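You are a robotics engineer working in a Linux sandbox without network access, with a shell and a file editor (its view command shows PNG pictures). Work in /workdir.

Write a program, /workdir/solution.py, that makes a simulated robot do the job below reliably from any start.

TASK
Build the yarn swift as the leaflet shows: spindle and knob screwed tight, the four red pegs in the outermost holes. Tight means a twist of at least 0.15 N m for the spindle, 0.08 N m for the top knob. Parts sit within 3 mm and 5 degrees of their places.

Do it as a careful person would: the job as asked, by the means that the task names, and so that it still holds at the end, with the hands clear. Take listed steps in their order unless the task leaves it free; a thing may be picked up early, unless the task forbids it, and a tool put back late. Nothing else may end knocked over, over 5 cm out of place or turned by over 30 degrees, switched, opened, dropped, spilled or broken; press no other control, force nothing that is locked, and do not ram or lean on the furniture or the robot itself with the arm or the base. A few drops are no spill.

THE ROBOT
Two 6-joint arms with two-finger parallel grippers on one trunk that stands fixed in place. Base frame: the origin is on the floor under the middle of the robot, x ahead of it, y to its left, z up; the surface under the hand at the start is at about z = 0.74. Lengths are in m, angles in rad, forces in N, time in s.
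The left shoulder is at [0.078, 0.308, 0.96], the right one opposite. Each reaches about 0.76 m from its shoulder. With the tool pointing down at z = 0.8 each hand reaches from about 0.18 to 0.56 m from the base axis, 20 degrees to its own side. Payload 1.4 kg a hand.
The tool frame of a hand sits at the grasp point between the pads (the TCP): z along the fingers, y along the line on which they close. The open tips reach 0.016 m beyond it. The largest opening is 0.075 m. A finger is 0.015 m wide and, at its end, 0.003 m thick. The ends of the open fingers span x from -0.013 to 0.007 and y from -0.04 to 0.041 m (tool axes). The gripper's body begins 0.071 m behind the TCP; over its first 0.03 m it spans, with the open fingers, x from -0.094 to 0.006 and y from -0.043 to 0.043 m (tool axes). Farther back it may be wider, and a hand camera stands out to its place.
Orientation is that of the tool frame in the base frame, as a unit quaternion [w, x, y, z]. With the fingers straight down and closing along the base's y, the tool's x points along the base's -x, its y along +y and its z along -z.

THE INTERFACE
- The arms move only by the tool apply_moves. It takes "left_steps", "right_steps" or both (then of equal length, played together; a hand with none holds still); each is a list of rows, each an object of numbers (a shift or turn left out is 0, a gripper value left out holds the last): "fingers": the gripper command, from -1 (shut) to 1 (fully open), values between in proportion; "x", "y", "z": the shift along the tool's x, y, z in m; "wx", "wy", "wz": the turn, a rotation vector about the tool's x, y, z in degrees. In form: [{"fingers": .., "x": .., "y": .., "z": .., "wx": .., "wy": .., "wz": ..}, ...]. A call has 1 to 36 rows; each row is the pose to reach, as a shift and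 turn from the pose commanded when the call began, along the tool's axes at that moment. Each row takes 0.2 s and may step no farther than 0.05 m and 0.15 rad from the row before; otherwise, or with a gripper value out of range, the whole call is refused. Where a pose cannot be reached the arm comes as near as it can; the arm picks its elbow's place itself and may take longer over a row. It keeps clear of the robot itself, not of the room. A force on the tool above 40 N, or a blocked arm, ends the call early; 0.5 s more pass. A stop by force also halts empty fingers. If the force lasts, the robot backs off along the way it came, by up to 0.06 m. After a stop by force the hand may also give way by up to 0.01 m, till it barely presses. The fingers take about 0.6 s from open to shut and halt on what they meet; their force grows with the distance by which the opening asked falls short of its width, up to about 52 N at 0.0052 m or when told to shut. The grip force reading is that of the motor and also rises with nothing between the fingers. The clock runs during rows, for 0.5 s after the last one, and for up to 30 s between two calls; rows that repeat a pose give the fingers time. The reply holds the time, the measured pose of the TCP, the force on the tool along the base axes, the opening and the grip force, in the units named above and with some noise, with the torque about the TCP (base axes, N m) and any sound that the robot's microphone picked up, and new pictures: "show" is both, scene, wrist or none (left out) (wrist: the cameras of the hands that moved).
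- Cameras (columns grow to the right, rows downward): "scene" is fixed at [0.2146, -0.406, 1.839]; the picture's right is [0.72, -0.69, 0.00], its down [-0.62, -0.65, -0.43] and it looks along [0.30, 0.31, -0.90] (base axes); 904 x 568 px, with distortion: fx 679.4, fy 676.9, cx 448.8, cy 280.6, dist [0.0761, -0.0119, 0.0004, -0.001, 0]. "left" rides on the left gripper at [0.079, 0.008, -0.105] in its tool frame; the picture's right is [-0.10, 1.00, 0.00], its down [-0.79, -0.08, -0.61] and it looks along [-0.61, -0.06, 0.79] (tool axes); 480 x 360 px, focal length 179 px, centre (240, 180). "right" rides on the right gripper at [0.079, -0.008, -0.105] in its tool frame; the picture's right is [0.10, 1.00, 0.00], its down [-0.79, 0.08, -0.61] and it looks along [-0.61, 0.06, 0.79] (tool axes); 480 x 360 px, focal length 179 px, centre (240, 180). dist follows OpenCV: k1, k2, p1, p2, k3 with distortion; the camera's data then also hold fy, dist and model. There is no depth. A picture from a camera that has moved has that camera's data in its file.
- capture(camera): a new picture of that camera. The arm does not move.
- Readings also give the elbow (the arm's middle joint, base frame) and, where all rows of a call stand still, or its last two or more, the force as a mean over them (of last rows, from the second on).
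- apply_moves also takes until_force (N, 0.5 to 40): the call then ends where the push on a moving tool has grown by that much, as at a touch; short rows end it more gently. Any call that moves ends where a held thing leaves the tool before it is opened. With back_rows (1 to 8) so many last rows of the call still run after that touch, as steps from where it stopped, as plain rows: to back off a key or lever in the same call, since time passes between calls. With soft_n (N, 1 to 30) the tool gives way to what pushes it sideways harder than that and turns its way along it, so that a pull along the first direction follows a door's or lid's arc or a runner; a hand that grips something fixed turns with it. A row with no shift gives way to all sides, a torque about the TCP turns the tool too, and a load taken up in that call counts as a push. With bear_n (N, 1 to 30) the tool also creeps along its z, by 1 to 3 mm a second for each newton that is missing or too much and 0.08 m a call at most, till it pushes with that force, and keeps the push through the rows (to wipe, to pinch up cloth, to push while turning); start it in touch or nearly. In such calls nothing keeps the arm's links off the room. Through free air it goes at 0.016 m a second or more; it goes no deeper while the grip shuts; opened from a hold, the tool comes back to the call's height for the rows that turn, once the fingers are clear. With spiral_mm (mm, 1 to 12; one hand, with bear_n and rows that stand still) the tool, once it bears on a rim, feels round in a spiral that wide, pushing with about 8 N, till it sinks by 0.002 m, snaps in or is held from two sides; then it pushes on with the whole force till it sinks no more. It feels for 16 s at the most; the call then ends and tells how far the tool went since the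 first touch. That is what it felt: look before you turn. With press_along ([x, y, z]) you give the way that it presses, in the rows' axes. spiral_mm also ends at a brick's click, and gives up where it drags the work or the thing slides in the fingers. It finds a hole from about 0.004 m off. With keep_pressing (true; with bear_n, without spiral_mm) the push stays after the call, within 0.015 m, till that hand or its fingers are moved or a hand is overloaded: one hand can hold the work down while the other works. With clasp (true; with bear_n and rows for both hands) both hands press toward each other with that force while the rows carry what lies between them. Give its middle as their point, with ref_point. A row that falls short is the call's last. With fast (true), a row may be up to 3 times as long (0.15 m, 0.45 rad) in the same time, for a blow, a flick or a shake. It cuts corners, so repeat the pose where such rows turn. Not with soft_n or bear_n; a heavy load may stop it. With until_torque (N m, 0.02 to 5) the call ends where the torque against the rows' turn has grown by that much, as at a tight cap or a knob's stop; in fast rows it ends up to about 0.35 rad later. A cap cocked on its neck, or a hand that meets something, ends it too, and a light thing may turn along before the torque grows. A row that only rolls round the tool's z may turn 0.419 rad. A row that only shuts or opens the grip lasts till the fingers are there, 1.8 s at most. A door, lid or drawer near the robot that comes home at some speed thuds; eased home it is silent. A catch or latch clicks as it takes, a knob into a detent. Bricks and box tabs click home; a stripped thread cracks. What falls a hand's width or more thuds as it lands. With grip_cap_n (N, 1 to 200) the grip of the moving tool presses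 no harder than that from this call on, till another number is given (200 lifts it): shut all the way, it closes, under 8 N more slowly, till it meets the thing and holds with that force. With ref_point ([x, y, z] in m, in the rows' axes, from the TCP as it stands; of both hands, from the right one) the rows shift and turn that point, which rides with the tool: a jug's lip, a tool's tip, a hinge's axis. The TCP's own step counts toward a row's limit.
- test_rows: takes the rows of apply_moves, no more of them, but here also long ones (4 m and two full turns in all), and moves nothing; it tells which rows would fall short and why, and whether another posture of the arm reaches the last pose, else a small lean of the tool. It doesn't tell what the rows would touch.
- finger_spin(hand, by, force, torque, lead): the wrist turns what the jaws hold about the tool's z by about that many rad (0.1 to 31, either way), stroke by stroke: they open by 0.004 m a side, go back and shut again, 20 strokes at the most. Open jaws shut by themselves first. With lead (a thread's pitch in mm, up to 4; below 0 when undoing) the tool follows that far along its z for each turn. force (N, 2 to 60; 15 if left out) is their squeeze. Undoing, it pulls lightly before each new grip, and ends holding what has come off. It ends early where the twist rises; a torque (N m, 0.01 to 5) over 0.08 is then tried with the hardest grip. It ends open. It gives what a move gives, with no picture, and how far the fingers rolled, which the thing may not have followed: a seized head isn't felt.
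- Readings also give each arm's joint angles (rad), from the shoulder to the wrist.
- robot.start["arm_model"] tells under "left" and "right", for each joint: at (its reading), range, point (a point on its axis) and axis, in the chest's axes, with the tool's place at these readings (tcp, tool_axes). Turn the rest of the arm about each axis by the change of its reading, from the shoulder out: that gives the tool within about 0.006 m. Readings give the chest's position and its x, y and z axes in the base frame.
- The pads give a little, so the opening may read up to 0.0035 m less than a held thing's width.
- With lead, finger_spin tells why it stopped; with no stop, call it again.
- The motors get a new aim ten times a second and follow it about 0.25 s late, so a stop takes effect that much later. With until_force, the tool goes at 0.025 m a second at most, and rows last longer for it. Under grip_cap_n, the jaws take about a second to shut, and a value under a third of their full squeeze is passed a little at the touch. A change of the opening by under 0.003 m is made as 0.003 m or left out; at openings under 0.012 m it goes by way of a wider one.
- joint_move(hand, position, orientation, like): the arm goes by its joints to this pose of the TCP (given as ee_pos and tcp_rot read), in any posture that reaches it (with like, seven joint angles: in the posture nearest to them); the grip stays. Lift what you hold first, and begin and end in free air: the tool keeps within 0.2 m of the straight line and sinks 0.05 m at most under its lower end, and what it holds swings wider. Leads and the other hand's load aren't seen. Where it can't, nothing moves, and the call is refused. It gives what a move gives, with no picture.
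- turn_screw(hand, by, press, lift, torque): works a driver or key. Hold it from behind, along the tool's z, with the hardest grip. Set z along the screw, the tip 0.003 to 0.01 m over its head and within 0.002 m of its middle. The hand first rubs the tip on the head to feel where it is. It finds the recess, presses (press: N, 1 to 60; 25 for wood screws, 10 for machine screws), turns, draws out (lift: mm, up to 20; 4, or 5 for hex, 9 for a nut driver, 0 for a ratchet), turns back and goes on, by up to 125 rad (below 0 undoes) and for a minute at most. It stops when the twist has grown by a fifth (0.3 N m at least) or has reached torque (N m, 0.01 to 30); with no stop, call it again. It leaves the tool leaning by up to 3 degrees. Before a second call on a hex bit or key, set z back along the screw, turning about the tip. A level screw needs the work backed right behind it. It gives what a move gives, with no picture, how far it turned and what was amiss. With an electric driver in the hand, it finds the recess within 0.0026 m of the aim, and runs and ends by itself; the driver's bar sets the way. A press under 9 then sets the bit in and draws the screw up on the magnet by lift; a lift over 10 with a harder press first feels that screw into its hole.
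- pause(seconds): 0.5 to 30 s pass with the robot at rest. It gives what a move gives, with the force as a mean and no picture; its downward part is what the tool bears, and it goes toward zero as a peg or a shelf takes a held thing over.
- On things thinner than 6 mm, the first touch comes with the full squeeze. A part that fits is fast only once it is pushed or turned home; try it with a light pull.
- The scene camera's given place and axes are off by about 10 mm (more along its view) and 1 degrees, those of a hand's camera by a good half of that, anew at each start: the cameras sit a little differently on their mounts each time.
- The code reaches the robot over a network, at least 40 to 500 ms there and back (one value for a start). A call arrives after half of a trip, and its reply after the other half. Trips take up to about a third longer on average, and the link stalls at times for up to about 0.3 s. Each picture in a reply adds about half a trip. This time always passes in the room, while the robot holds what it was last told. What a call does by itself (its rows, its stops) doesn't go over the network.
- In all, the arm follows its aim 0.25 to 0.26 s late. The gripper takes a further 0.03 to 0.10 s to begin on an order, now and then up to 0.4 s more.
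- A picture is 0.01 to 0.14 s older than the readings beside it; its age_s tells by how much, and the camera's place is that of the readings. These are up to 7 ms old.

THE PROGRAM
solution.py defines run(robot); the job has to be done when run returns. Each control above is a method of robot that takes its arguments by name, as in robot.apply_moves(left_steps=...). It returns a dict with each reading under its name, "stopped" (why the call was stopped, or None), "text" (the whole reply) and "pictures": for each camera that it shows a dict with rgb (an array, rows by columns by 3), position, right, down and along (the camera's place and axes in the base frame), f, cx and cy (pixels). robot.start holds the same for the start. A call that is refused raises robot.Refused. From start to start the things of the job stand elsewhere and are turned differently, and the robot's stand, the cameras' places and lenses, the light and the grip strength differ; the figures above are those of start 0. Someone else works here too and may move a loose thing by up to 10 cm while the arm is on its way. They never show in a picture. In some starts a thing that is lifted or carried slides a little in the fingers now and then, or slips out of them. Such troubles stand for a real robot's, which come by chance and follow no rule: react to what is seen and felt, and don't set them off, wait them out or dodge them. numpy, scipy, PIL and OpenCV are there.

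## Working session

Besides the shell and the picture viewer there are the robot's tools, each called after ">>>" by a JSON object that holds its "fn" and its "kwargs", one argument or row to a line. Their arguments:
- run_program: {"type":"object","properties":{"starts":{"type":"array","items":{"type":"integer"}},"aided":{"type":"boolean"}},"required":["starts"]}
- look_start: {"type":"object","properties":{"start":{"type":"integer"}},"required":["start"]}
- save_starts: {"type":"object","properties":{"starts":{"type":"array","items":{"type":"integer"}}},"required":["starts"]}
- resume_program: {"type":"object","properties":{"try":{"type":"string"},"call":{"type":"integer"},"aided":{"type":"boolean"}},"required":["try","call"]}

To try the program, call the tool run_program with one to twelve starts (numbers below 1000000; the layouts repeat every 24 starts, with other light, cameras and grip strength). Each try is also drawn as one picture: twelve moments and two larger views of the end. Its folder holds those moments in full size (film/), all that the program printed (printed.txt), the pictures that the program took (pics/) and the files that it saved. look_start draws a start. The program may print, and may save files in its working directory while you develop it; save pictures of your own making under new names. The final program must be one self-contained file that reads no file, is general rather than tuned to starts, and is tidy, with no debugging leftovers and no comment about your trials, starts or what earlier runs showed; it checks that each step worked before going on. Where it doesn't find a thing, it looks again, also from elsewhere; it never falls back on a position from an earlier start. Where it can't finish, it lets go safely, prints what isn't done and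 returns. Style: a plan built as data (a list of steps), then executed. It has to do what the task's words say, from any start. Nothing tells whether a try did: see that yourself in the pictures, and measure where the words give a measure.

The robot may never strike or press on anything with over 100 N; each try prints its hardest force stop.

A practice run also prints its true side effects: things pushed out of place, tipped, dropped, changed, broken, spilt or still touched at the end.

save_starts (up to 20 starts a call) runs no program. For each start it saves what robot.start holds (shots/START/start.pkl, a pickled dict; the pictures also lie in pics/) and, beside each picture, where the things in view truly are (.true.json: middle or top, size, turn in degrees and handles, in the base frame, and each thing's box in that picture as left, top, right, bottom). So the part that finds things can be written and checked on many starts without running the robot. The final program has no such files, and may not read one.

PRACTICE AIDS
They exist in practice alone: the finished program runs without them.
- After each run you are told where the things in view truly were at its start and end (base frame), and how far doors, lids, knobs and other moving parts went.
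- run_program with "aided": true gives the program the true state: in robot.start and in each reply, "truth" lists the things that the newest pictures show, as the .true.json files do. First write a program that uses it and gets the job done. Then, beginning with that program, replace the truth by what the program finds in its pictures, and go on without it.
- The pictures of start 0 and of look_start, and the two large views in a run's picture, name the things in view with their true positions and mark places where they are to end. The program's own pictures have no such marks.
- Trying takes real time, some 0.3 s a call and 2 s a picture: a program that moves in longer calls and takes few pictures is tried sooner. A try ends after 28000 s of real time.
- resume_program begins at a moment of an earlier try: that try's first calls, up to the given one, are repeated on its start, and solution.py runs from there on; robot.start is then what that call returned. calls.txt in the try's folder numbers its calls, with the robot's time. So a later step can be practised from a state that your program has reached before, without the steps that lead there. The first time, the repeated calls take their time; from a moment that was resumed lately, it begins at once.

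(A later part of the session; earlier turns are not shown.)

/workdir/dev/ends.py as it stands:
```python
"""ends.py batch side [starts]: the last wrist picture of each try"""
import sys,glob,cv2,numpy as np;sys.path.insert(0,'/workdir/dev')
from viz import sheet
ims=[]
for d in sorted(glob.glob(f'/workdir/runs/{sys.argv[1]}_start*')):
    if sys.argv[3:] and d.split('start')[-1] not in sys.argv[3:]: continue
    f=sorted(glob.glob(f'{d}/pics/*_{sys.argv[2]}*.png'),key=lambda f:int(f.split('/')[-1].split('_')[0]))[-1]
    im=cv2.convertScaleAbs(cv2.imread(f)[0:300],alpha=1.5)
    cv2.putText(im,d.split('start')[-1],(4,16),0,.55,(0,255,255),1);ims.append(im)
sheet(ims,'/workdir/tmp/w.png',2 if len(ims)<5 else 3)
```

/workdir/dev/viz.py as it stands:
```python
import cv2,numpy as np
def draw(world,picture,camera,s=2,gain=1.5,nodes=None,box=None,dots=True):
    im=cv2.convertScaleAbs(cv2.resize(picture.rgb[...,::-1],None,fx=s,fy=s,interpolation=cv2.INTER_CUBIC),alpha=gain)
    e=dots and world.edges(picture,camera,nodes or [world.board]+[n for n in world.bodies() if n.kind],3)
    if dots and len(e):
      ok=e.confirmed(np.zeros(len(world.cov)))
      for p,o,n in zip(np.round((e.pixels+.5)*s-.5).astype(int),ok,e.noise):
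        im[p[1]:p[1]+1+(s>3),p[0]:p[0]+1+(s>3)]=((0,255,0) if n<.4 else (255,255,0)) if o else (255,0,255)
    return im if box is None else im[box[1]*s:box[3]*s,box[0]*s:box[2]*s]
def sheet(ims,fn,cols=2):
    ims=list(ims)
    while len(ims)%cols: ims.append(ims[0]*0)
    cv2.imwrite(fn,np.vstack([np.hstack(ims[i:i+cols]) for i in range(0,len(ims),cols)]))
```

>>> {"fn": "run_program", "kwargs": {
  "starts": [500,501,502,503,504,505,506,507,508,509,510,511]
}}

```text
start 500: the program ran to its end; ended at 1235 s after 481 calls; force stops 0; side effects: none; picture: runs/076_start500/film.png
truly, at the start (base frame, m): studded foot middle [0.491, -0.036, 0.763], turned -91.0 degrees; cross foot middle [0.473, -0.37, 0.758], turned -1.0 degrees; wooden collar middle [0.577, -0.219, 0.768], turned -84.0 degrees; bearing ring middle [0.477, -0.464, 0.744], turned 49.0 degrees; lower arm middle [0.285, -0.03, 0.757], turned -91.0 degrees; upper arm middle [0.345, -0.032, 0.757], turned -91.0 degrees; brass washer middle [0.305, -0.301, 0.758], turned -91.0 degrees; skein peg middle [0.575, 0.287, 0.796], turned -91.0 degrees; skein peg middle [0.505, 0.289, 0.796], turned -91.0 degrees; skein peg middle [0.573, 0.232, 0.796], turned -91.0 degrees; skein peg middle [0.503, 0.234, 0.796], turned -91.0 degrees; spindle middle [0.571, 0.152, 0.788], turned -91.0 degrees; top knob middle [0.45, -0.29, 0.757], turned -91.0 degrees; tea towel middle [0.402, 0.451, 0.76], its own corners [[0.445, 0.438, 0.741], [0.481, 0.558, 0.742], [0.404, 0.538, 0.742], [0.287, 0.394, 0.741]], 24% lying open; work board middle [0.436, -0.034, 0.752], turned -91.0 degrees; orange t-shirt middle [0.696, 0.458, 0.773], its own corners (two of the hem, then the upper outer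 ends) [[0.739, 0.443, 0.741], [0.685, 0.438, 0.741], [0.597, 0.439, 0.741], [0.741, 0.51, 0.741]], the middle of its top edge [0.666, 0.46, 0.797], 19% lying open
truly, at the end (base frame, m): studded foot middle [0.391, 0.084, 0.764], turned -95.0 degrees; cross foot middle [0.391, 0.085, 0.758], turned -4.0 degrees; wooden collar middle [0.391, 0.084, 0.788], turned -66.0 degrees; lower arm middle [0.391, 0.084, 0.825], turned 86.0 degrees; upper arm middle [0.391, 0.084, 0.825], turned 175.0 degrees; brass washer middle [0.391, 0.084, 0.836], turned -39.0 degrees; skein peg middle [0.403, 0.274, 0.868], turned -94.0 degrees; skein peg middle [0.201, 0.102, 0.868], turned -144.0 degrees; skein peg middle [0.58, 0.066, 0.868], turned -105.0 degrees; top knob middle [0.391, 0.084, 0.848], turned -55.0 degrees; tea towel middle [0.402, 0.451, 0.76], its own corners [[0.445, 0.438, 0.741], [0.481, 0.558, 0.742], [0.404, 0.538, 0.742], [0.287, 0.394, 0.741]], 24% lying open
The yarn swift is built.

start 501: the program ran to its end; ended at 1170 s after 512 calls; force stops 0; side effects: none; picture: runs/076_start501/film.png
truly, at the start (base frame, m): studded foot middle [0.537, 0.166, 0.763], turned -92.0 degrees; cross foot middle [0.517, -0.169, 0.758], turned -2.0 degrees; wooden collar middle [0.621, 0.019, 0.768], turned -23.0 degrees; bearing ring middle [0.419, -0.268, 0.744], turned 15.0 degrees; lower arm middle [0.33, 0.172, 0.757], turned -92.0 degrees; upper arm middle [0.39, 0.17, 0.757], turned -92.0 degrees; brass washer middle [0.349, -0.098, 0.758], turned -92.0 degrees; skein peg middle [0.622, 0.488, 0.796], turned -92.0 degrees; skein peg middle [0.552, 0.491, 0.796], turned -92.0 degrees; skein peg middle [0.62, 0.434, 0.796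], turned -92.0 degrees; skein peg middle [0.55, 0.436, 0.796], turned -92.0 degrees; spindle middle [0.618, 0.354, 0.788], turned -92.0 degrees; top knob middle [0.494, -0.088, 0.757], turned -92.0 degrees; tea towel middle [0.452, 0.651, 0.76], its own corners [[0.495, 0.638, 0.741], [0.531, 0.758, 0.742], [0.454, 0.738, 0.742], [0.337, 0.594, 0.741]], 24% lying open; work board middle [0.482, 0.168, 0.752], turned -92.0 degrees
truly, at the end (base frame, m): studded foot middle [0.425, 0.131, 0.764], turned -101.0 degrees; cross foot middle [0.426, 0.13, 0.758], turned 170.0 degrees; wooden collar middle [0.425, 0.131, 0.788], turned -22.0 degrees; lower arm middle [0.425, 0.131, 0.825], turned 81.0 degrees; upper arm middle [0.425, 0.131, 0.825], turned -11.0 degrees; brass washer middle [0.425, 0.131, 0.836], turned -77.0 degrees; skein peg middle [0.454, 0.319, 0.868], turned -108.0 degrees; skein peg middle [0.238, 0.167, 0.868], turned -159.0 degrees; skein peg middle [0.612, 0.096, 0.868], turned -130.0 degrees; skein peg middle [0.396, -0.056, 0.868], turned -159.0 degrees; top knob middle [0.425, 0.131, 0.848], turned -103.0 degrees; tea towel middle [0.452, 0.651, 0.76], its own corners [[0.495, 0.638, 0.741], [0.531, 0.758, 0.742], [0.454, 0.738, 0.742], [0.337, 0.594, 0.741]], 24% lying open; work board middle [0.482, 0.168, 0.752], turned -92.0 degrees
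The yarn swift is built.

start 502: the program ran to its end; ended at 1286 s after 496 calls; force stops 0; side effects: none; picture: runs/076_start502/film.png
truly, at the start (base frame, m): studded foot middle [0.487, 0.058, 0.763], turned -91.0 degrees; cross foot middle [0.471, -0.277, 0.758], turned -1.0 degrees; wooden collar middle [0.576, -0.129, 0.768], turned -58.0 degrees; bearing ring middle [0.535, -0.366, 0.744], turned -29.0 degrees; lower arm middle [0.28, 0.062, 0.757], turned -91.0 degrees; upper arm middle [0.34, 0.061, 0.757], turned -91.0 degrees; brass washer middle [0.302, -0.209, 0.758], turned -91.0 degrees; skein peg middle [0.568, 0.382, 0.796], turned -91.0 degrees; skein peg middle [0.498, 0.383, 0.796], turned -91.0 degrees; skein peg middle [0.567, 0.327, 0.796], turned -91.0 degrees; skein peg middle [0.497, 0.328, 0.796], turned -91.0 degrees; spindle middle [0.565, 0.247, 0.788], turned -91.0 degrees; top knob middle [0.447, -0.196, 0.757], turned -91.0 degrees; tea towel middle [0.402, 0.551, 0.76], its own corners [[0.445, 0.538, 0.741], [0.481, 0.658, 0.742], [0.404, 0.638, 0.742], [0.287, 0.494, 0.741]], 24% lying open; work board middle [0.432, 0.059, 0.752], turned -91.0 degrees
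truly, at the end (base frame, m): studded foot middle [0.407, 0.124, 0.764], turned -93.0 degrees; cross foot middle [0.407, 0.124, 0.758], turned -2.0 degrees; wooden collar middle [0.407, 0.124, 0.788], turned -39.0 degrees; lower arm middle [0.407, 0.124, 0.825], turned 89.0 degrees; upper arm middle [0.407, 0.124, 0.825], turned 0.0 degrees; brass washer middle [0.407, 0.124, 0.836], turned -79.0 degrees; skein peg middle [0.411, 0.314, 0.868], turned -102.0 degrees; skein peg middle [0.217, 0.126, 0.868], turned -150.0 degrees; skein peg middle [0.597, 0.122, 0.868], turned -100.0 degrees; skein peg middle [0.403, -0.066, 0.868], turned -153.0 degrees; top knob middle [0.407, 0.124, 0.848], turned -62.0 degrees; tea towel middle [0.402, 0.551, 0.76], its own corners [[0.445, 0.538, 0.741], [0.481, 0.658, 0.742], [0.404, 0.638, 0.742], [0.287, 0.494, 0.741]], 24% lying open
put the washer on: the washer does not sit right
The yarn swift is built.

start 503: the program ran to its end; ended at 1164 s after 496 calls; force stops 0; side effects: none; picture: runs/076_start503/film.png
truly, at the start (base frame, m): studded foot middle [0.485, 0.05, 0.763], turned -90.0 degrees; cross foot middle [0.451, -0.286, 0.758], turned 3.0 degrees; wooden collar middle [0.585, -0.207, 0.768], turned -170.0 degrees; bearing ring middle [0.502, -0.365, 0.744], turned -145.0 degrees; lower arm middle [0.278, 0.05, 0.757], turned -90.0 degrees; upper arm middle [0.338, 0.05, 0.757], turned -90.0 degrees; brass washer middle [0.305, -0.22, 0.758], turned -90.0 degrees; skein peg middle [0.56, 0.375, 0.796], turned -90.0 degrees; skein peg middle [0.49, 0.375, 0.796], turned -90.0 degrees; skein peg middle [0.56, 0.32, 0.796], turned -90.0 degrees; skein peg middle [0.49,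 0.32, 0.796], turned -90.0 degrees; spindle middle [0.56, 0.24, 0.788], turned -90.0 degrees; top knob middle [0.45, -0.205, 0.757], turned -90.0 degrees; tea towel middle [0.402, 0.551, 0.76], its own corners [[0.445, 0.538, 0.741], [0.481, 0.658, 0.742], [0.404, 0.638, 0.742], [0.287, 0.494, 0.741]], 24% lying open; work board middle [0.43, 0.05, 0.752], turned -90.0 degrees; swift leaflet middle [0.74, -0.241, 0.873], turned -87.0 degrees
truly, at the end (base frame, m): studded foot middle [0.415, 0.123, 0.764], turned -93.0 degrees; cross foot middle [0.415, 0.122, 0.758], turned -3.0 degrees; wooden collar middle [0.415, 0.123, 0.788], turned -142.0 degrees; lower arm middle [0.415, 0.123, 0.825], turned -92.0 degrees; upper arm middle [0.415, 0.123, 0.825], turned -2.0 degrees; brass washer middle [0.415, 0.123, 0.836], turned -72.0 degrees; skein peg middle [0.421, 0.313, 0.868], turned -103.0 degrees; skein peg middle [0.225, 0.13, 0.868], turned -153.0 degrees; skein peg middle [0.605, 0.115, 0.868], turned -94.0 degrees; skein peg middle [0.409, -0.067, 0.868], turned -142.0 degrees; top knob middle [0.415, 0.123, 0.848], turned -57.0 degrees; tea towel middle [0.402, 0.551, 0.76], its own corners [[0.445, 0.538, 0.741], [0.481, 0.658, 0.742], [0.404, 0.638, 0.742], [0.287, 0.494, 0.741]], 24% lying open
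The yarn swift is built.

start 504: the program ran to its end; ended at 1309 s after 572 calls; force stops 1, the hardest at 40 N; side effects: none; picture: runs/076_start504/film.png
truly, at the start (base frame, m): studded foot middle [0.495, -0.001, 0.763], turned -89.0 degrees; cross foot middle [0.493, -0.336, 0.758], turned 1.0 degrees; wooden collar middle [0.575, -0.199, 0.768], turned -89.0 degrees; bearing ring middle [0.549, -0.259, 0.752], turned 30.0 degrees; lower arm middle [0.288, -0.006, 0.757], turned -89.0 degrees; upper arm middle [0.348, -0.005, 0.757], turned -89.0 degrees; brass washer middle [0.322, -0.276, 0.758], turned -89.0 degrees; skein peg middle [0.562, 0.326, 0.796], turned -89.0 degrees; skein peg middle [0.492, 0.324, 0.796], turned -89.0 degrees; skein peg middle [0.563, 0.271, 0.796], turned -89.0 degrees; skein peg middle [0.493, 0.269, 0.796], turned -89.0 degrees; spindle middle [0.565, 0.191, 0.788], turned -89.0 degrees; top knob middle [0.466, -0.257, 0.757], turned -89.0 degrees; tea towel middle [0.402, 0.501, 0.76], its own corners [[0.445, 0.488, 0.741], [0.481, 0.608, 0.742], [0.404, 0.588, 0.742], [0.287, 0.444, 0.741]], 24% lying open; work board middle [0.44, -0.003, 0.752], turned -89.0 degrees
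truly, at the end (base frame, m): studded foot middle [0.407, 0.114, 0.764], turned -107.0 degrees; cross foot middle [0.407, 0.114, 0.758], turned -16.0 degrees; wooden collar middle [0.407, 0.114, 0.788], turned -67.0 degrees; lower arm middle [0.407, 0.115, 0.825], turned -106.0 degrees; upper arm middle [0.407, 0.115, 0.825], turned 162.0 degrees; brass washer middle [0.407, 0.115, 0.836], turned -67.0 degrees; skein peg middle [0.46, 0.297, 0.868], turned -106.0 degrees; skein peg middle [0.227, 0.173, 0.868], turned -157.0 degrees; skein peg middle [0.588, 0.056, 0.868], turned -126.0 degrees; skein peg middle [0.354, -0.068, 0.868], turned -146.0 degrees; top knob middle [0.407, 0.114, 0.848], turned -63.0 degrees; tea towel middle [0.402, 0.501, 0.76], its own corners [[0.445, 0.488, 0.741], [0.481, 0.608, 0.742], [0.404, 0.588, 0.742], [0.287, 0.444, 0.741]], 24% lying open
screw the spindle tight: the left arm does not reach far enough
screw the spindle tight: the left arm was stopped: stopped in row 1 (left hand): the force on the tool passed its limit at 40 N (the readings are from after the stop); the commanded pose is now the measured one
The yarn swift is built.

start 505: the program ran to its end; ended at 1382 s after 532 calls; force stops 0; side effects: none; picture: runs/076_start505/film.png
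truly, at the start (base frame, m): studded foot middle [0.485, 0.0, 0.763], turned -90.0 degrees; cross foot middle [0.512, -0.352, 0.758], turned -178.0 degrees; wooden collar middle [0.556, -0.158, 0.768], turned -5.0 degrees; bearing ring middle [0.365, -0.437, 0.744], turned -1.0 degrees; lower arm middle [0.278, 0.0, 0.757], turned -90.0 degrees; upper arm middle [0.338, 0.0, 0.757], turned -90.0 degrees; brass washer middle [0.305, -0.27, 0.758], turned -90.0 degrees; skein peg middle [0.56, 0.325, 0.796], turned -90.0 degrees; skein peg middle [0.49, 0.325, 0.796], turned -90.0 degrees; skein peg middle [0.56, 0.27, 0.796], turned -90.0 degrees; skein peg middle [0.49, 0.27, 0.796], turned -90.0 degrees; spindle middle [0.56, 0.19, 0.788], turned -90.0 degrees; top knob middle [0.45, -0.255, 0.757], turned -90.0 degrees; tea towel middle [0.402, 0.501, 0.76], its own corners [[0.445, 0.488, 0.741], [0.481, 0.608, 0.742], [0.404, 0.588, 0.742], [0.287, 0.444, 0.741]], 24% lying open; work board middle [0.43, 0.0, 0.752], turned -90.0 degrees
truly, at the end (base frame, m): studded foot middle [0.424, 0.121, 0.764], turned -94.0 degrees; cross foot middle [0.424, 0.121, 0.758], turned 177.0 degrees; wooden collar middle [0.424, 0.121, 0.788], turned 13.0 degrees; lower arm middle [0.423, 0.122, 0.825], turned -92.0 degrees; upper arm middle [0.423, 0.122, 0.825], turned 176.0 degrees; brass washer middle [0.424, 0.122, 0.836], turned -82.0 degrees; skein peg middle [0.431, 0.312, 0.868], turned -92.0 degrees; skein peg middle [0.234, 0.137, 0.868], turned -144.0 degrees; skein peg middle [0.613, 0.108, 0.868], turned -115.0 degrees; skein peg middle [0.415, -0.068, 0.868], turned -143.0 degrees; top knob middle [0.424, 0.121, 0.848], turned -54.0 degrees; tea towel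 middle [0.402, 0.501, 0.76], its own corners [[0.445, 0.488, 0.741], [0.481, 0.608, 0.742], [0.404, 0.588, 0.742], [0.287, 0.444, 0.741]], 24% lying open
The yarn swift is built.

start 506: the program ran to its end; ended at 1110 s after 481 calls; force stops 0; side effects: none; picture: runs/076_start506/film.png
truly, at the start (base frame, m): studded foot middle [0.485, 0.05, 0.763], turned -90.0 degrees; cross foot middle [0.475, -0.285, 0.758], turned 0.0 degrees; wooden collar middle [0.588, -0.089, 0.768], turned 11.0 degrees; bearing ring middle [0.453, -0.37, 0.744], turned -128.0 degrees; lower arm middle [0.278, 0.05, 0.757], turned -90.0 degrees; upper arm middle [0.338, 0.05, 0.757], turned -90.0 degrees; brass washer middle [0.305, -0.22, 0.758], turned -90.0 degrees; skein peg middle [0.56, 0.375, 0.796], turned -90.0 degrees; skein peg middle [0.49, 0.375, 0.796], turned -90.0 degrees; skein peg middle [0.56, 0.32, 0.796], turned -90.0 degrees; skein peg middle [0.49, 0.32, 0.796], turned -90.0 degrees; spindle middle [0.56, 0.24, 0.788], turned -90.0 degrees; top knob middle [0.45, -0.205, 0.757], turned -90.0 degrees; tea towel middle [0.402, 0.551, 0.76], its own corners [[0.445, 0.538, 0.741], [0.481, 0.658, 0.742], [0.404, 0.638, 0.742], [0.287, 0.494, 0.741]], 24% lying open; work board middle [0.43, 0.05, 0.752], turned -90.0 degrees
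truly, at the end (base frame, m): studded foot middle [0.406, 0.119, 0.764], turned -91.0 degrees; cross foot middle [0.406, 0.119, 0.758], turned -1.0 degrees; wooden collar middle [0.406, 0.119, 0.788], turned 30.0 degrees; lower arm middle [0.406, 0.119, 0.825], turned -89.0 degrees; upper arm middle [0.406, 0.119, 0.825], turned 1.0 degrees; brass washer middle [0.406, 0.119, 0.836], turned -74.0 degrees; skein peg middle [0.404, 0.309, 0.868], turned -100.0 degrees; skein peg middle [0.216, 0.117, 0.868], turned -150.0 degrees; skein peg middle [0.596, 0.121, 0.868], turned -92.0 degrees; skein peg middle [0.409, -0.071, 0.868], turned -138.0 degrees; top knob middle [0.406, 0.119, 0.848], turned -54.0 degrees; tea towel middle [0.402, 0.551, 0.76], its own corners [[0.445, 0.538, 0.741], [0.481, 0.658, 0.742], [0.404, 0.638, 0.742], [0.287, 0.494, 0.741]], 24% lying open
The yarn swift is built.

start 507: the program ran to its end; ended at 1133 s after 498 calls; force stops 0; side effects: none; picture: runs/076_start507/film.png
truly, at the start (base frame, m): studded foot middle [0.435, 0.05, 0.763], turned -90.0 degrees; cross foot middle [0.425, -0.285, 0.758], turned 0.0 degrees; wooden collar middle [0.537, -0.084, 0.768], turned 22.0 degrees; bearing ring middle [0.526, -0.217, 0.752], turned -130.0 degrees; lower arm middle [0.228, 0.05, 0.757], turned -90.0 degrees; upper arm middle [0.288, 0.05, 0.757], turned -90.0 degrees; brass washer middle [0.255, -0.22, 0.758], turned -90.0 degrees; skein peg middle [0.51, 0.375, 0.796], turned -90.0 degrees; skein peg middle [0.44, 0.375, 0.796], turned -90.0 degrees; skein peg middle [0.51, 0.32, 0.796], turned -90.0 degrees; skein peg middle [0.44, 0.32, 0.796], turned -90.0 degrees; spindle middle [0.51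, 0.24, 0.788], turned -90.0 degrees; top knob middle [0.4, -0.205, 0.757], turned -90.0 degrees; work board middle [0.38, 0.05, 0.752], turned -90.0 degrees; swift leaflet middle [0.688, -0.29, 0.873], turned -90.0 degrees
truly, at the end (base frame, m): studded foot middle [0.396, 0.118, 0.764], turned -92.0 degrees; cross foot middle [0.396, 0.118, 0.758], turned -1.0 degrees; wooden collar middle [0.397, 0.118, 0.788], turned 40.0 degrees; lower arm middle [0.396, 0.118, 0.825], turned -90.0 degrees; upper arm middle [0.396, 0.118, 0.825], turned 1.0 degrees; brass washer middle [0.396, 0.118, 0.836], turned -113.0 degrees; skein peg middle [0.396, 0.308, 0.868], turned -100.0 degrees; skein peg middle [0.206, 0.116, 0.868], turned -153.0 degrees; skein peg middle [0.587, 0.12, 0.868], turned -109.0 degrees; skein peg middle [0.397, -0.072, 0.868], turned -138.0 degrees; top knob middle [0.396, 0.118, 0.848], turned -62.0 degrees; tea towel middle [0.352, 0.551, 0.76], its own corners [[0.395, 0.538, 0.741], [0.431, 0.658, 0.742], [0.354, 0.638, 0.742], [0.237, 0.494, 0.741]], 24% lying open; orange t-shirt middle [0.646, 0.558, 0.773], its own corners (two of the hem, then the upper outer ends) [[0.689, 0.543, 0.741], [0.635, 0.538, 0.741], [0.547, 0.539, 0.741], [0.691, 0.61, 0.741]], the middle of its top edge [0.616, 0.56, 0.797], 19% lying open
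put the collar on: the collar is not where it was
The yarn swift is built.

start 508: the program ran to its end; ended at 1209 s after 508 calls; force stops 0; side effects: none; picture: runs/076_start508/film.png
truly, at the start (base frame, m): studded foot middle [0.442, 0.061, 0.763], turned -89.0 degrees; cross foot middle [0.438, -0.274, 0.758], turned 1.0 degrees; wooden collar middle [0.532, -0.084, 0.768], turned 81.0 degrees; bearing ring middle [0.53, -0.359, 0.744], turned -66.0 degrees; lower arm middle [0.235, 0.057, 0.757], turned -89.0 degrees; upper arm middle [0.295, 0.058, 0.757], turned -89.0 degrees; brass washer middle [0.266, -0.212, 0.758], turned -89.0 degrees; skein peg middle [0.511, 0.387, 0.796], turned -89.0 degrees; skein peg middle [0.441, 0.386, 0.796], turned -89.0 degrees; skein peg middle [0.512, 0.332, 0.796], turned -89.0 degrees; skein peg middle [0.442, 0.331, 0.796], turned -89.0 degrees; spindle middle [0.513, 0.252, 0.788], turned -89.0 degrees; top knob middle [0.411, -0.195, 0.757], turned -89.0 degrees; tea towel middle [0.352, 0.551, 0.76], its own corners [[0.395, 0.538, 0.741], [0.431, 0.658, 0.742], [0.354, 0.638, 0.742], [0.237, 0.494, 0.741]], 24% lying open; work board middle [0.387, 0.06, 0.752], turned -89.0 degrees; swift leaflet middle [0.695, -0.29, 0.873], turned -90.0 degrees
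truly, at the end (base frame, m): studded foot middle [0.402, 0.124, 0.764], turned -90.0 degrees; cross foot middle [0.402, 0.124, 0.758], turned 1.0 degrees; wooden collar middle [0.402, 0.123, 0.788], turned 99.0 degrees; lower arm middle [0.403, 0.124, 0.825], turned -89.0 degrees; upper arm middle [0.402, 0.123, 0.825], turned 1.0 degrees; brass washer middle [0.402, 0.123, 0.836], turned -88.0 degrees; skein peg middle [0.398, 0.314, 0.868], turned -102.0 degrees; skein peg middle [0.213, 0.119, 0.868], turned -152.0 degrees; skein peg middle [0.592, 0.128, 0.868], turned -108.0 degrees; top knob middle [0.402, 0.124, 0.848], turned -55.0 degrees; tea towel middle [0.352, 0.551, 0.76], its own corners [[0.395, 0.538, 0.741], [0.431, 0.658, 0.742], [0.354, 0.638, 0.742], [0.237, 0.494, 0.741]], 24% lying open; orange t-shirt middle [0.646, 0.558, 0.773], its own corners (two of the hem, then the upper outer ends) [[0.689, 0.543, 0.741], [0.635, 0.538, 0.741], [0.547, 0.539, 0.741], [0.691, 0.61, 0.741]], the middle of its top edge [0.616, 0.56, 0.797], 19% lying open
lay the upper arm into the lower one: the lower arm is not where it was
The yarn swift is built.

start 509: the program ran to its end; ended at 1192 s after 508 calls; force stops 0; side effects: none; picture: runs/076_start509/film.png
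truly, at the start (base frame, m): studded foot middle [0.537, 0.06, 0.763], turned -91.0 degrees; cross foot middle [0.519, -0.275, 0.758], turned -1.0 degrees; wooden collar middle [0.473, -0.052, 0.768], turned -4.0 degrees; bearing ring middle [0.51, -0.366, 0.744], turned -124.0 degrees; lower arm middle [0.33, 0.065, 0.757], turned -91.0 degrees; upper arm middle [0.39, 0.064, 0.757], turned -91.0 degrees; brass washer middle [0.35, -0.206, 0.758], turned -91.0 degrees; skein peg middle [0.62, 0.383, 0.796], turned -91.0 degrees; skein peg middle [0.551, 0.385, 0.796], turned -91.0 degrees; skein peg middle [0.619, 0.328, 0.796], turned -91.0 degrees; skein peg middle [0.549, 0.33, 0.796], turned -91.0 degrees; spindle middle [0.617, 0.248, 0.788], turned -91.0 degrees; top knob middle [0.496, -0.194, 0.757], turned -91.0 degrees; tea towel middle [0.452, 0.551, 0.76], its own corners [[0.495, 0.538, 0.741], [0.531, 0.658, 0.742], [0.454, 0.638, 0.742], [0.337, 0.494, 0.741]], 24% lying open; work board middle [0.482, 0.061, 0.752], turned -91.0 degrees
truly, at the end (base frame, m): studded foot middle [0.435, 0.114, 0.764], turned -105.0 degrees; cross foot middle [0.435, 0.114, 0.758], turned -14.0 degrees; wooden collar middle [0.436, 0.113, 0.788], turned 3.0 degrees; lower arm middle [0.435, 0.114, 0.825], turned 75.0 degrees; upper arm middle [0.435, 0.114, 0.825], turned -17.0 degrees; brass washer middle [0.435, 0.114, 0.836], turned -85.0 degrees; skein peg middle [0.483, 0.298, 0.868], turned -115.0 degrees; skein peg middle [0.617, 0.059, 0.868], turned -136.0 degrees; top knob middle [0.435, 0.114, 0.848], turned -75.0 degrees; tea towel middle [0.452, 0.551, 0.76], its own corners [[0.495, 0.538, 0.741], [0.531, 0.658, 0.742], [0.454, 0.638, 0.742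], [0.337, 0.494, 0.741]], 24% lying open
The yarn swift is built.

start 510: the program ran to its end; ended at 1123 s after 458 calls; force stops 0; side effects: none; picture: runs/076_start510/film.png
truly, at the start (base frame, m): studded foot middle [0.494, 0.16, 0.763], turned -92.0 degrees; cross foot middle [0.407, -0.198, 0.758], turned -11.0 degrees; wooden collar middle [0.576, -0.023, 0.768], turned -33.0 degrees; bearing ring middle [0.549, -0.108, 0.752], turned -92.0 degrees; lower arm middle [0.287, 0.167, 0.757], turned -92.0 degrees; upper arm middle [0.347, 0.165, 0.757], turned -92.0 degrees; brass washer middle [0.304, -0.104, 0.758], turned -92.0 degrees; skein peg middle [0.58, 0.482, 0.796], turned -92.0 degrees; skein peg middle [0.51, 0.484, 0.796], turned -92.0 degrees; skein peg middle [0.578, 0.427, 0.796], turned -92.0 degrees; skein peg middle [0.508, 0.429, 0.796], turned -92.0 degrees; spindle middle [0.575, 0.347, 0.788], turned -92.0 degrees; top knob middle [0.45, -0.094, 0.757], turned -92.0 degrees; tea towel middle [0.402, 0.651, 0.76], its own corners [[0.445, 0.638, 0.741], [0.481, 0.758, 0.742], [0.404, 0.738, 0.742], [0.287, 0.594, 0.741]], 24% lying open; work board middle [0.439, 0.161, 0.752], turned -92.0 degrees
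truly, at the end (base frame, m): studded foot middle [0.398, 0.117, 0.764], turned -93.0 degrees; cross foot middle [0.398, 0.117, 0.758], turned -3.0 degrees; wooden collar middle [0.398, 0.118, 0.788], turned -24.0 degrees; lower arm middle [0.398, 0.117, 0.825], turned -93.0 degrees; upper arm middle [0.398, 0.117, 0.825], turned -3.0 degrees; brass washer middle [0.397, 0.117, 0.836], turned -69.0 degrees; skein peg middle [0.408, 0.306, 0.868], turned -113.0 degrees; skein peg middle [0.208, 0.127, 0.868], turned 177.0 degrees; skein peg middle [0.588, 0.107, 0.868], turned -132.0 degrees; skein peg middle [0.387, -0.073, 0.868], turned -153.0 degrees; top knob middle [0.398, 0.117, 0.848], turned -175.0 degrees; tea towel middle [0.402, 0.651, 0.76], its own corners [[0.445, 0.638, 0.741], [0.481, 0.758, 0.742], [0.404, 0.738, 0.742], [0.287, 0.594, 0.741]], 24% lying open; work board middle [0.439, 0.162, 0.752], turned -92.0 degrees
The yarn swift is built.

start 511: the program ran to its end; ended at 1334 s after 506 calls; force stops 0; side effects: none; picture: runs/076_start511/film.png
truly, at the start (base frame, m): studded foot middle [0.483, 0.013, 0.763], turned -90.0 degrees; cross foot middle [0.357, -0.342, 0.758], turned 0.0 degrees; wooden collar middle [0.563, -0.164, 0.768], turned -68.0 degrees; bearing ring middle [0.546, -0.253, 0.752], turned -90.0 degrees; lower arm middle [0.284, 0.076, 0.757], turned -87.0 degrees; upper arm middle [0.336, 0.014, 0.757], turned -90.0 degrees; brass washer middle [0.301, -0.256, 0.758], turned -90.0 degrees; skein peg middle [0.56, 0.337, 0.796], turned -90.0 degrees; skein peg middle [0.49, 0.338, 0.796], turned -90.0 degrees; skein peg middle [0.56, 0.282, 0.796], turned -90.0 degrees; skein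 peg middle [0.49, 0.283, 0.796], turned -90.0 degrees; spindle middle [0.559, 0.202, 0.788], turned -90.0 degrees; top knob middle [0.446, -0.242, 0.757], turned -90.0 degrees; tea towel middle [0.402, 0.501, 0.76], its own corners [[0.445, 0.488, 0.741], [0.481, 0.608, 0.742], [0.404, 0.588, 0.742], [0.287, 0.444, 0.741]], 24% lying open; work board middle [0.428, 0.013, 0.752], turned -90.0 degrees
truly, at the end (base frame, m): studded foot middle [0.405, 0.133, 0.764], turned -95.0 degrees; cross foot middle [0.406, 0.133, 0.758], turned -4.0 degrees; wooden collar middle [0.406, 0.133, 0.788], turned -53.0 degrees; lower arm middle [0.405, 0.133, 0.825], turned -93.0 degrees; upper arm middle [0.405, 0.133, 0.825], turned -4.0 degrees; brass washer middle [0.405, 0.133, 0.836], turned -70.0 degrees; skein peg middle [0.414, 0.323, 0.868], turned -93.0 degrees; skein peg middle [0.215, 0.147, 0.868], turned -143.0 degrees; skein peg middle [0.594, 0.119, 0.868], turned -114.0 degrees; skein peg middle [0.395, -0.057, 0.868], turned -143.0 degrees; top knob middle [0.405, 0.133, 0.848], turned -60.0 degrees; tea towel middle [0.402, 0.501, 0.76], its own corners [[0.445, 0.488, 0.741], [0.481, 0.608, 0.742], [0.404, 0.588, 0.742], [0.287, 0.444, 0.741]], 24% lying open
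The yarn swift is built.
```

```bash
cd /workdir; cmp solution.py dev/final.py && echo same; python3 dev/ends.py 076 r 500 508 509; grep -c joint_move runs/076_start*/calls.txt; ls runs/076_start509/pics | tail -12
```

```text
same
runs/076_start500/calls.txt:0
runs/076_start501/calls.txt:0
runs/076_start502/calls.txt:0
runs/076_start503/calls.txt:0
runs/076_start504/calls.txt:1
runs/076_start505/calls.txt:0
runs/076_start506/calls.txt:0
runs/076_start507/calls.txt:0
runs/076_start508/calls.txt:0
runs/076_start509/calls.txt:0
runs/076_start510/calls.txt:0
runs/076_start511/calls.txt:0
550_left.json
550_left.png
555_left.json
555_left.png
557_right.json
557_right.png
559_left.json
559_left.png
560_left.json
560_left.png
561_left.json
561_left.png
```

View /workdir/tmp/w.png

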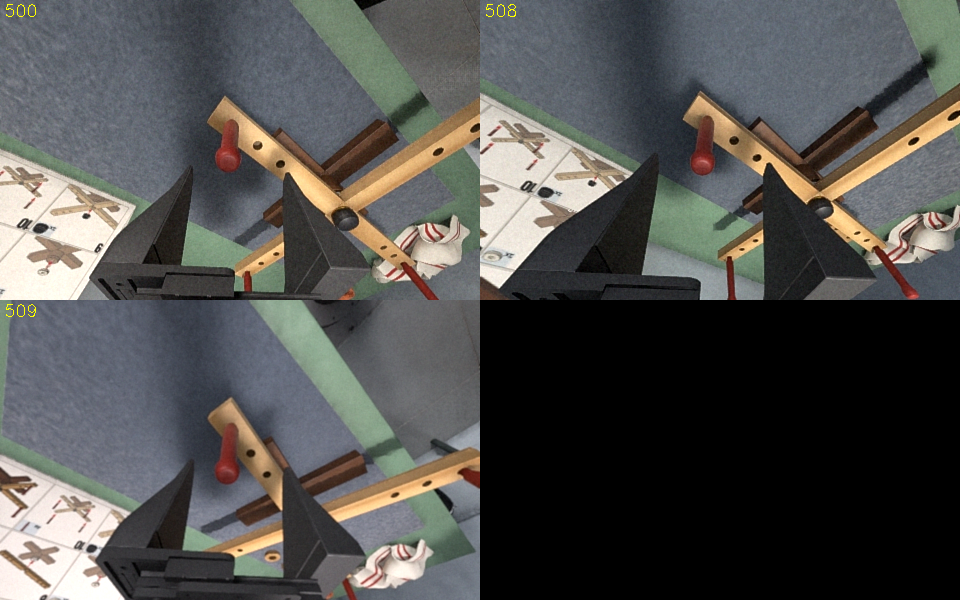

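```bash
cd /workdir; ls runs/076_start509; cat runs/076_start509/printed.txt | tail -30; tail -5 runs/076_start509/calls.txt; cat runs/076_start504/printed.txt
```

```text
calls.txt
film
film.png
pics
printed.txt
solution.py
The yarn swift is built.
504 1183.4 s apply_moves
505 1184.8 s apply_moves
506 1185.8 s apply_moves
507 1188.0 s apply_moves
508 1192.1 s apply_moves
screw the spindle tight: the left arm does not reach far enough
screw the spindle tight: the left arm was stopped: stopped in row 1 (left hand): the force on the tool passed its limit at 40 N (the readings are from after the stop); the commanded pose is now the measured one
The yarn swift is built.
```

View /workdir/runs/076_start509/pics/559_left.png

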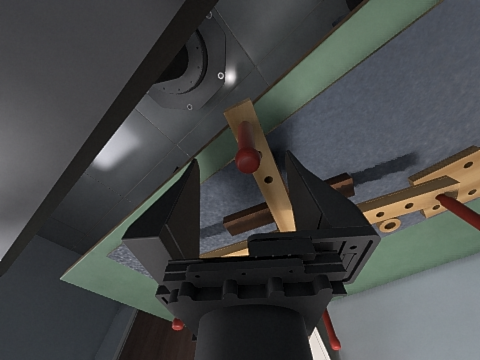

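View /workdir/runs/076_start509/film.png

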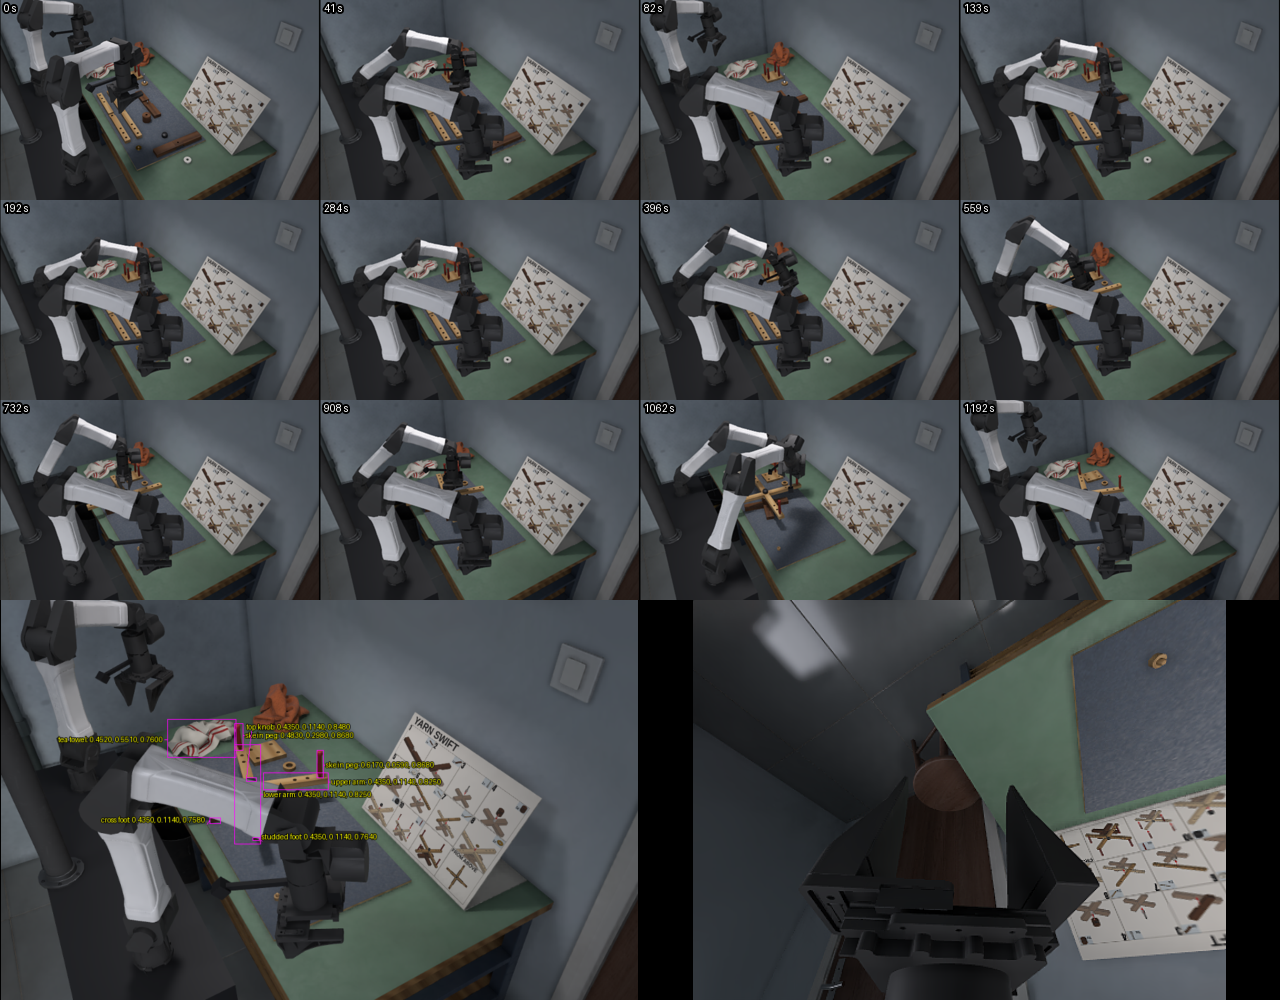

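```bash
cd /workdir; ls runs/076_start509/film; grep -n "def screw" -A75 src/h_steps.py; grep -n "def longest_stroke" -A40 src/e_planning.py
```

```text
00_0s.png
01_41s.png
02_82s.png
03_133s.png
04_192s.png
05_284s.png
06_396s.png
07_559s.png
08_732s.png
09_908s.png
10_1062s.png
11_1192s.png
64:    def screw(self, part, grip, torque, press):
65-        """Turns a part clockwise, stroke by stroke, till its resistance has twice been felt to have grown by torque.
66-
67-        Near the end of the thread it goes in small steps and presses down, so that the feet do not turn along.
68-        """
69-        if self.restore(part):
70-            self.turned[part] = 0
71-        joint, world = replace(self.joints[part], near=self.joints[part].near - THREAD), self.world
72-        node, base = joint.part, joint.base
73-        hand, holds = longest_stroke(self.hands, grip, node.world(), Terrain(world, 0.003, [node]))
74-        at = middle = len(holds) // 2
75-        self.reach(hand, node, holds[middle], grip)
76-        readings, stops = [], 0
77-        for _ in range(30):
78-            hand.land(node.world() @ holds[0], node.world() @ holds[at:0:-2], fast=True)
79-            self.shut(hand, node, holds[0], grip)
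80-            axis, at = node.world(), 0
81-            while at < len(holds) - 1 and stops < 2:
82-                free = int((THREAD / PITCH * 2 * np.pi - 60 * DEG - self.turned[part]) / STROKE_STEP)
83-                steps = holds[at + 1:at + 1 + max(free, 1)]
84-                at += len(steps)
85-                self.turned[part] += len(steps) * STROKE_STEP
86-                hand.follow(hand.angles(axis @ steps), hand.bias(axis[:3, 3], -(4 if free > 0 else press) * UP))
87-                readings.append(hand.wrench[5])
88-                rises = np.array(readings[-3:]) - min(np.median(readings), 0.1)
89-                stops += rises[-1] > torque or rises.min() > 0.8 * torque
90-                TRACE("%.0f:%.2f" % (self.turned[part] / DEG, hand.wrench[5]))
91-            node.pose = node.pose @ flat(z=max(THREAD - PITCH * self.turned[part] / (2 * np.pi), 0) - joint.misfit()[2])
92-            hand.relax()
93-            hand.grip(grip.opening)
94-            world.loosen(base, spread(1, 1, 0, 0, 0, 6 if stops else 4))
95-            world.loosen(node, spread(0, 0, 1 if stops else 0.5, 0, 0, 0))
96-            self.sight(hand, node, base)
97-            if stops == 2:
98-                back = holds[np.linspace(at, middle, 1 + abs(at - middle)).astype(int)]
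99-                hand.follow(hand.angles(raised(axis @ back, 5 * MM)))
100-                self.withdraw(hand, node, grip)
101-                if self.seated(hand, joint):
102-                    return
103-                break
104-        raise Trouble(f"the {part} does not get tight")
105-
106-    def slide(self, leftmost):
107-        """Slides the swift toward where the left hand reaches all its holes, with the arms square to the board."""
108-        x, y, _ = apply(self.world.trunk.world(), (0.41, 0.12, 0))
109-        self.steer(lambda: flat(np.clip(x, -0.05, 0.015), np.clip(y, -0.05, leftmost), 0, np.pi / 2))
110-
111-    def align(self):
112-        """Turns the arms in line with the feet."""
113-        self.steer(self.parts["studded foot"].world)
114-
115-    def steer(self, site):
116-        """Moves the swift by one of its arms till the lower arm lies over the pose that site gives."""
117-        world, base, arms = self.world, self.parts["studded foot"], [self.parts[name] for name in ARMS]
118-        for _ in range(5):
119-            goal = turned_like(raised(site(), arms[0].pose[2, 3]), arms[0])
120-            miss = twist(inv(goal) @ arms[0].world())
121-            TRACE("steer", miss)
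122-            if np.hypot(*miss[:2]) < 0.018 and abs(miss[5]) < 2 * DEG:
123-                return
124-            here, there, shift = Room(world), Room(world, [base]), goal @ inv(arms[0].world())
125-            carries = {arm: Carry(Holds(self.hands, arm.kind, arm.world(), here, 0.03),
126-                                  Holds(self.hands, arm.kind, shift @ arm.world(), there, 0.03)) for arm in arms}
127-            arm, carry = min(carries.items(), key=lambda entry: entry[1].strain)
128-            if np.isinf(carry.strain):
129-                break
130-            hand, hold, grip = carry.hand, inv(arm.world()) @ carry.take, arm.kind.grip
131-            self.reach(hand, arm, hold, grip)
132-            self.shut(hand, arm, hold, grip)
133-            grasp = inv(arms[0].world()) @ arm.world() @ hold
134-            for _ in range(3):
135-                moved = hand.pose @ inv(grasp)
136-                way, turn = (goal - moved)[:3, 3] * [1, 1, 0], yaw_of(inv(moved) @ goal)
137-                TRACE("drag", way * 1e3, round(turn / DEG, 1))
138-                if np.linalg.norm(way) > 0.012:
139-                    pull = hand.bias(hand.pose[:3, 3], 3 * unit(way))
212:def longest_stroke(hands, grip, pose, terrain):
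213-    """The hand that can turn a round part at pose the farthest, and its clockwise sweep in the part's frame."""
214-    best = None, []
215-    for lean, hand in product(LEANS, hands):
216-        heading = outward(hand, pose[:3, 3]) - yaw_of(pose)
217-        holds = np.array([flat(yaw=heading + step * STROKE_STEP) for step in range(14, -15, -1)]) @ holding(grip, lean)
218-        free = hand.reaches(pose @ holds, grip.opening, 0.04)
219-        free &= terrain.clearance(pose @ holds, hand.cloud(grip.opening)) > 0
220-        for run in np.split(np.arange(len(free)), np.flatnonzero(np.diff(free)) + 1):
221-            if free[run[0]] and len(run) > len(best[1]) + 1:
222-                best = hand, holds[run]
223-    if best[0] is None:
224-        raise Trouble("no hand has room to turn")
225-    return best
```

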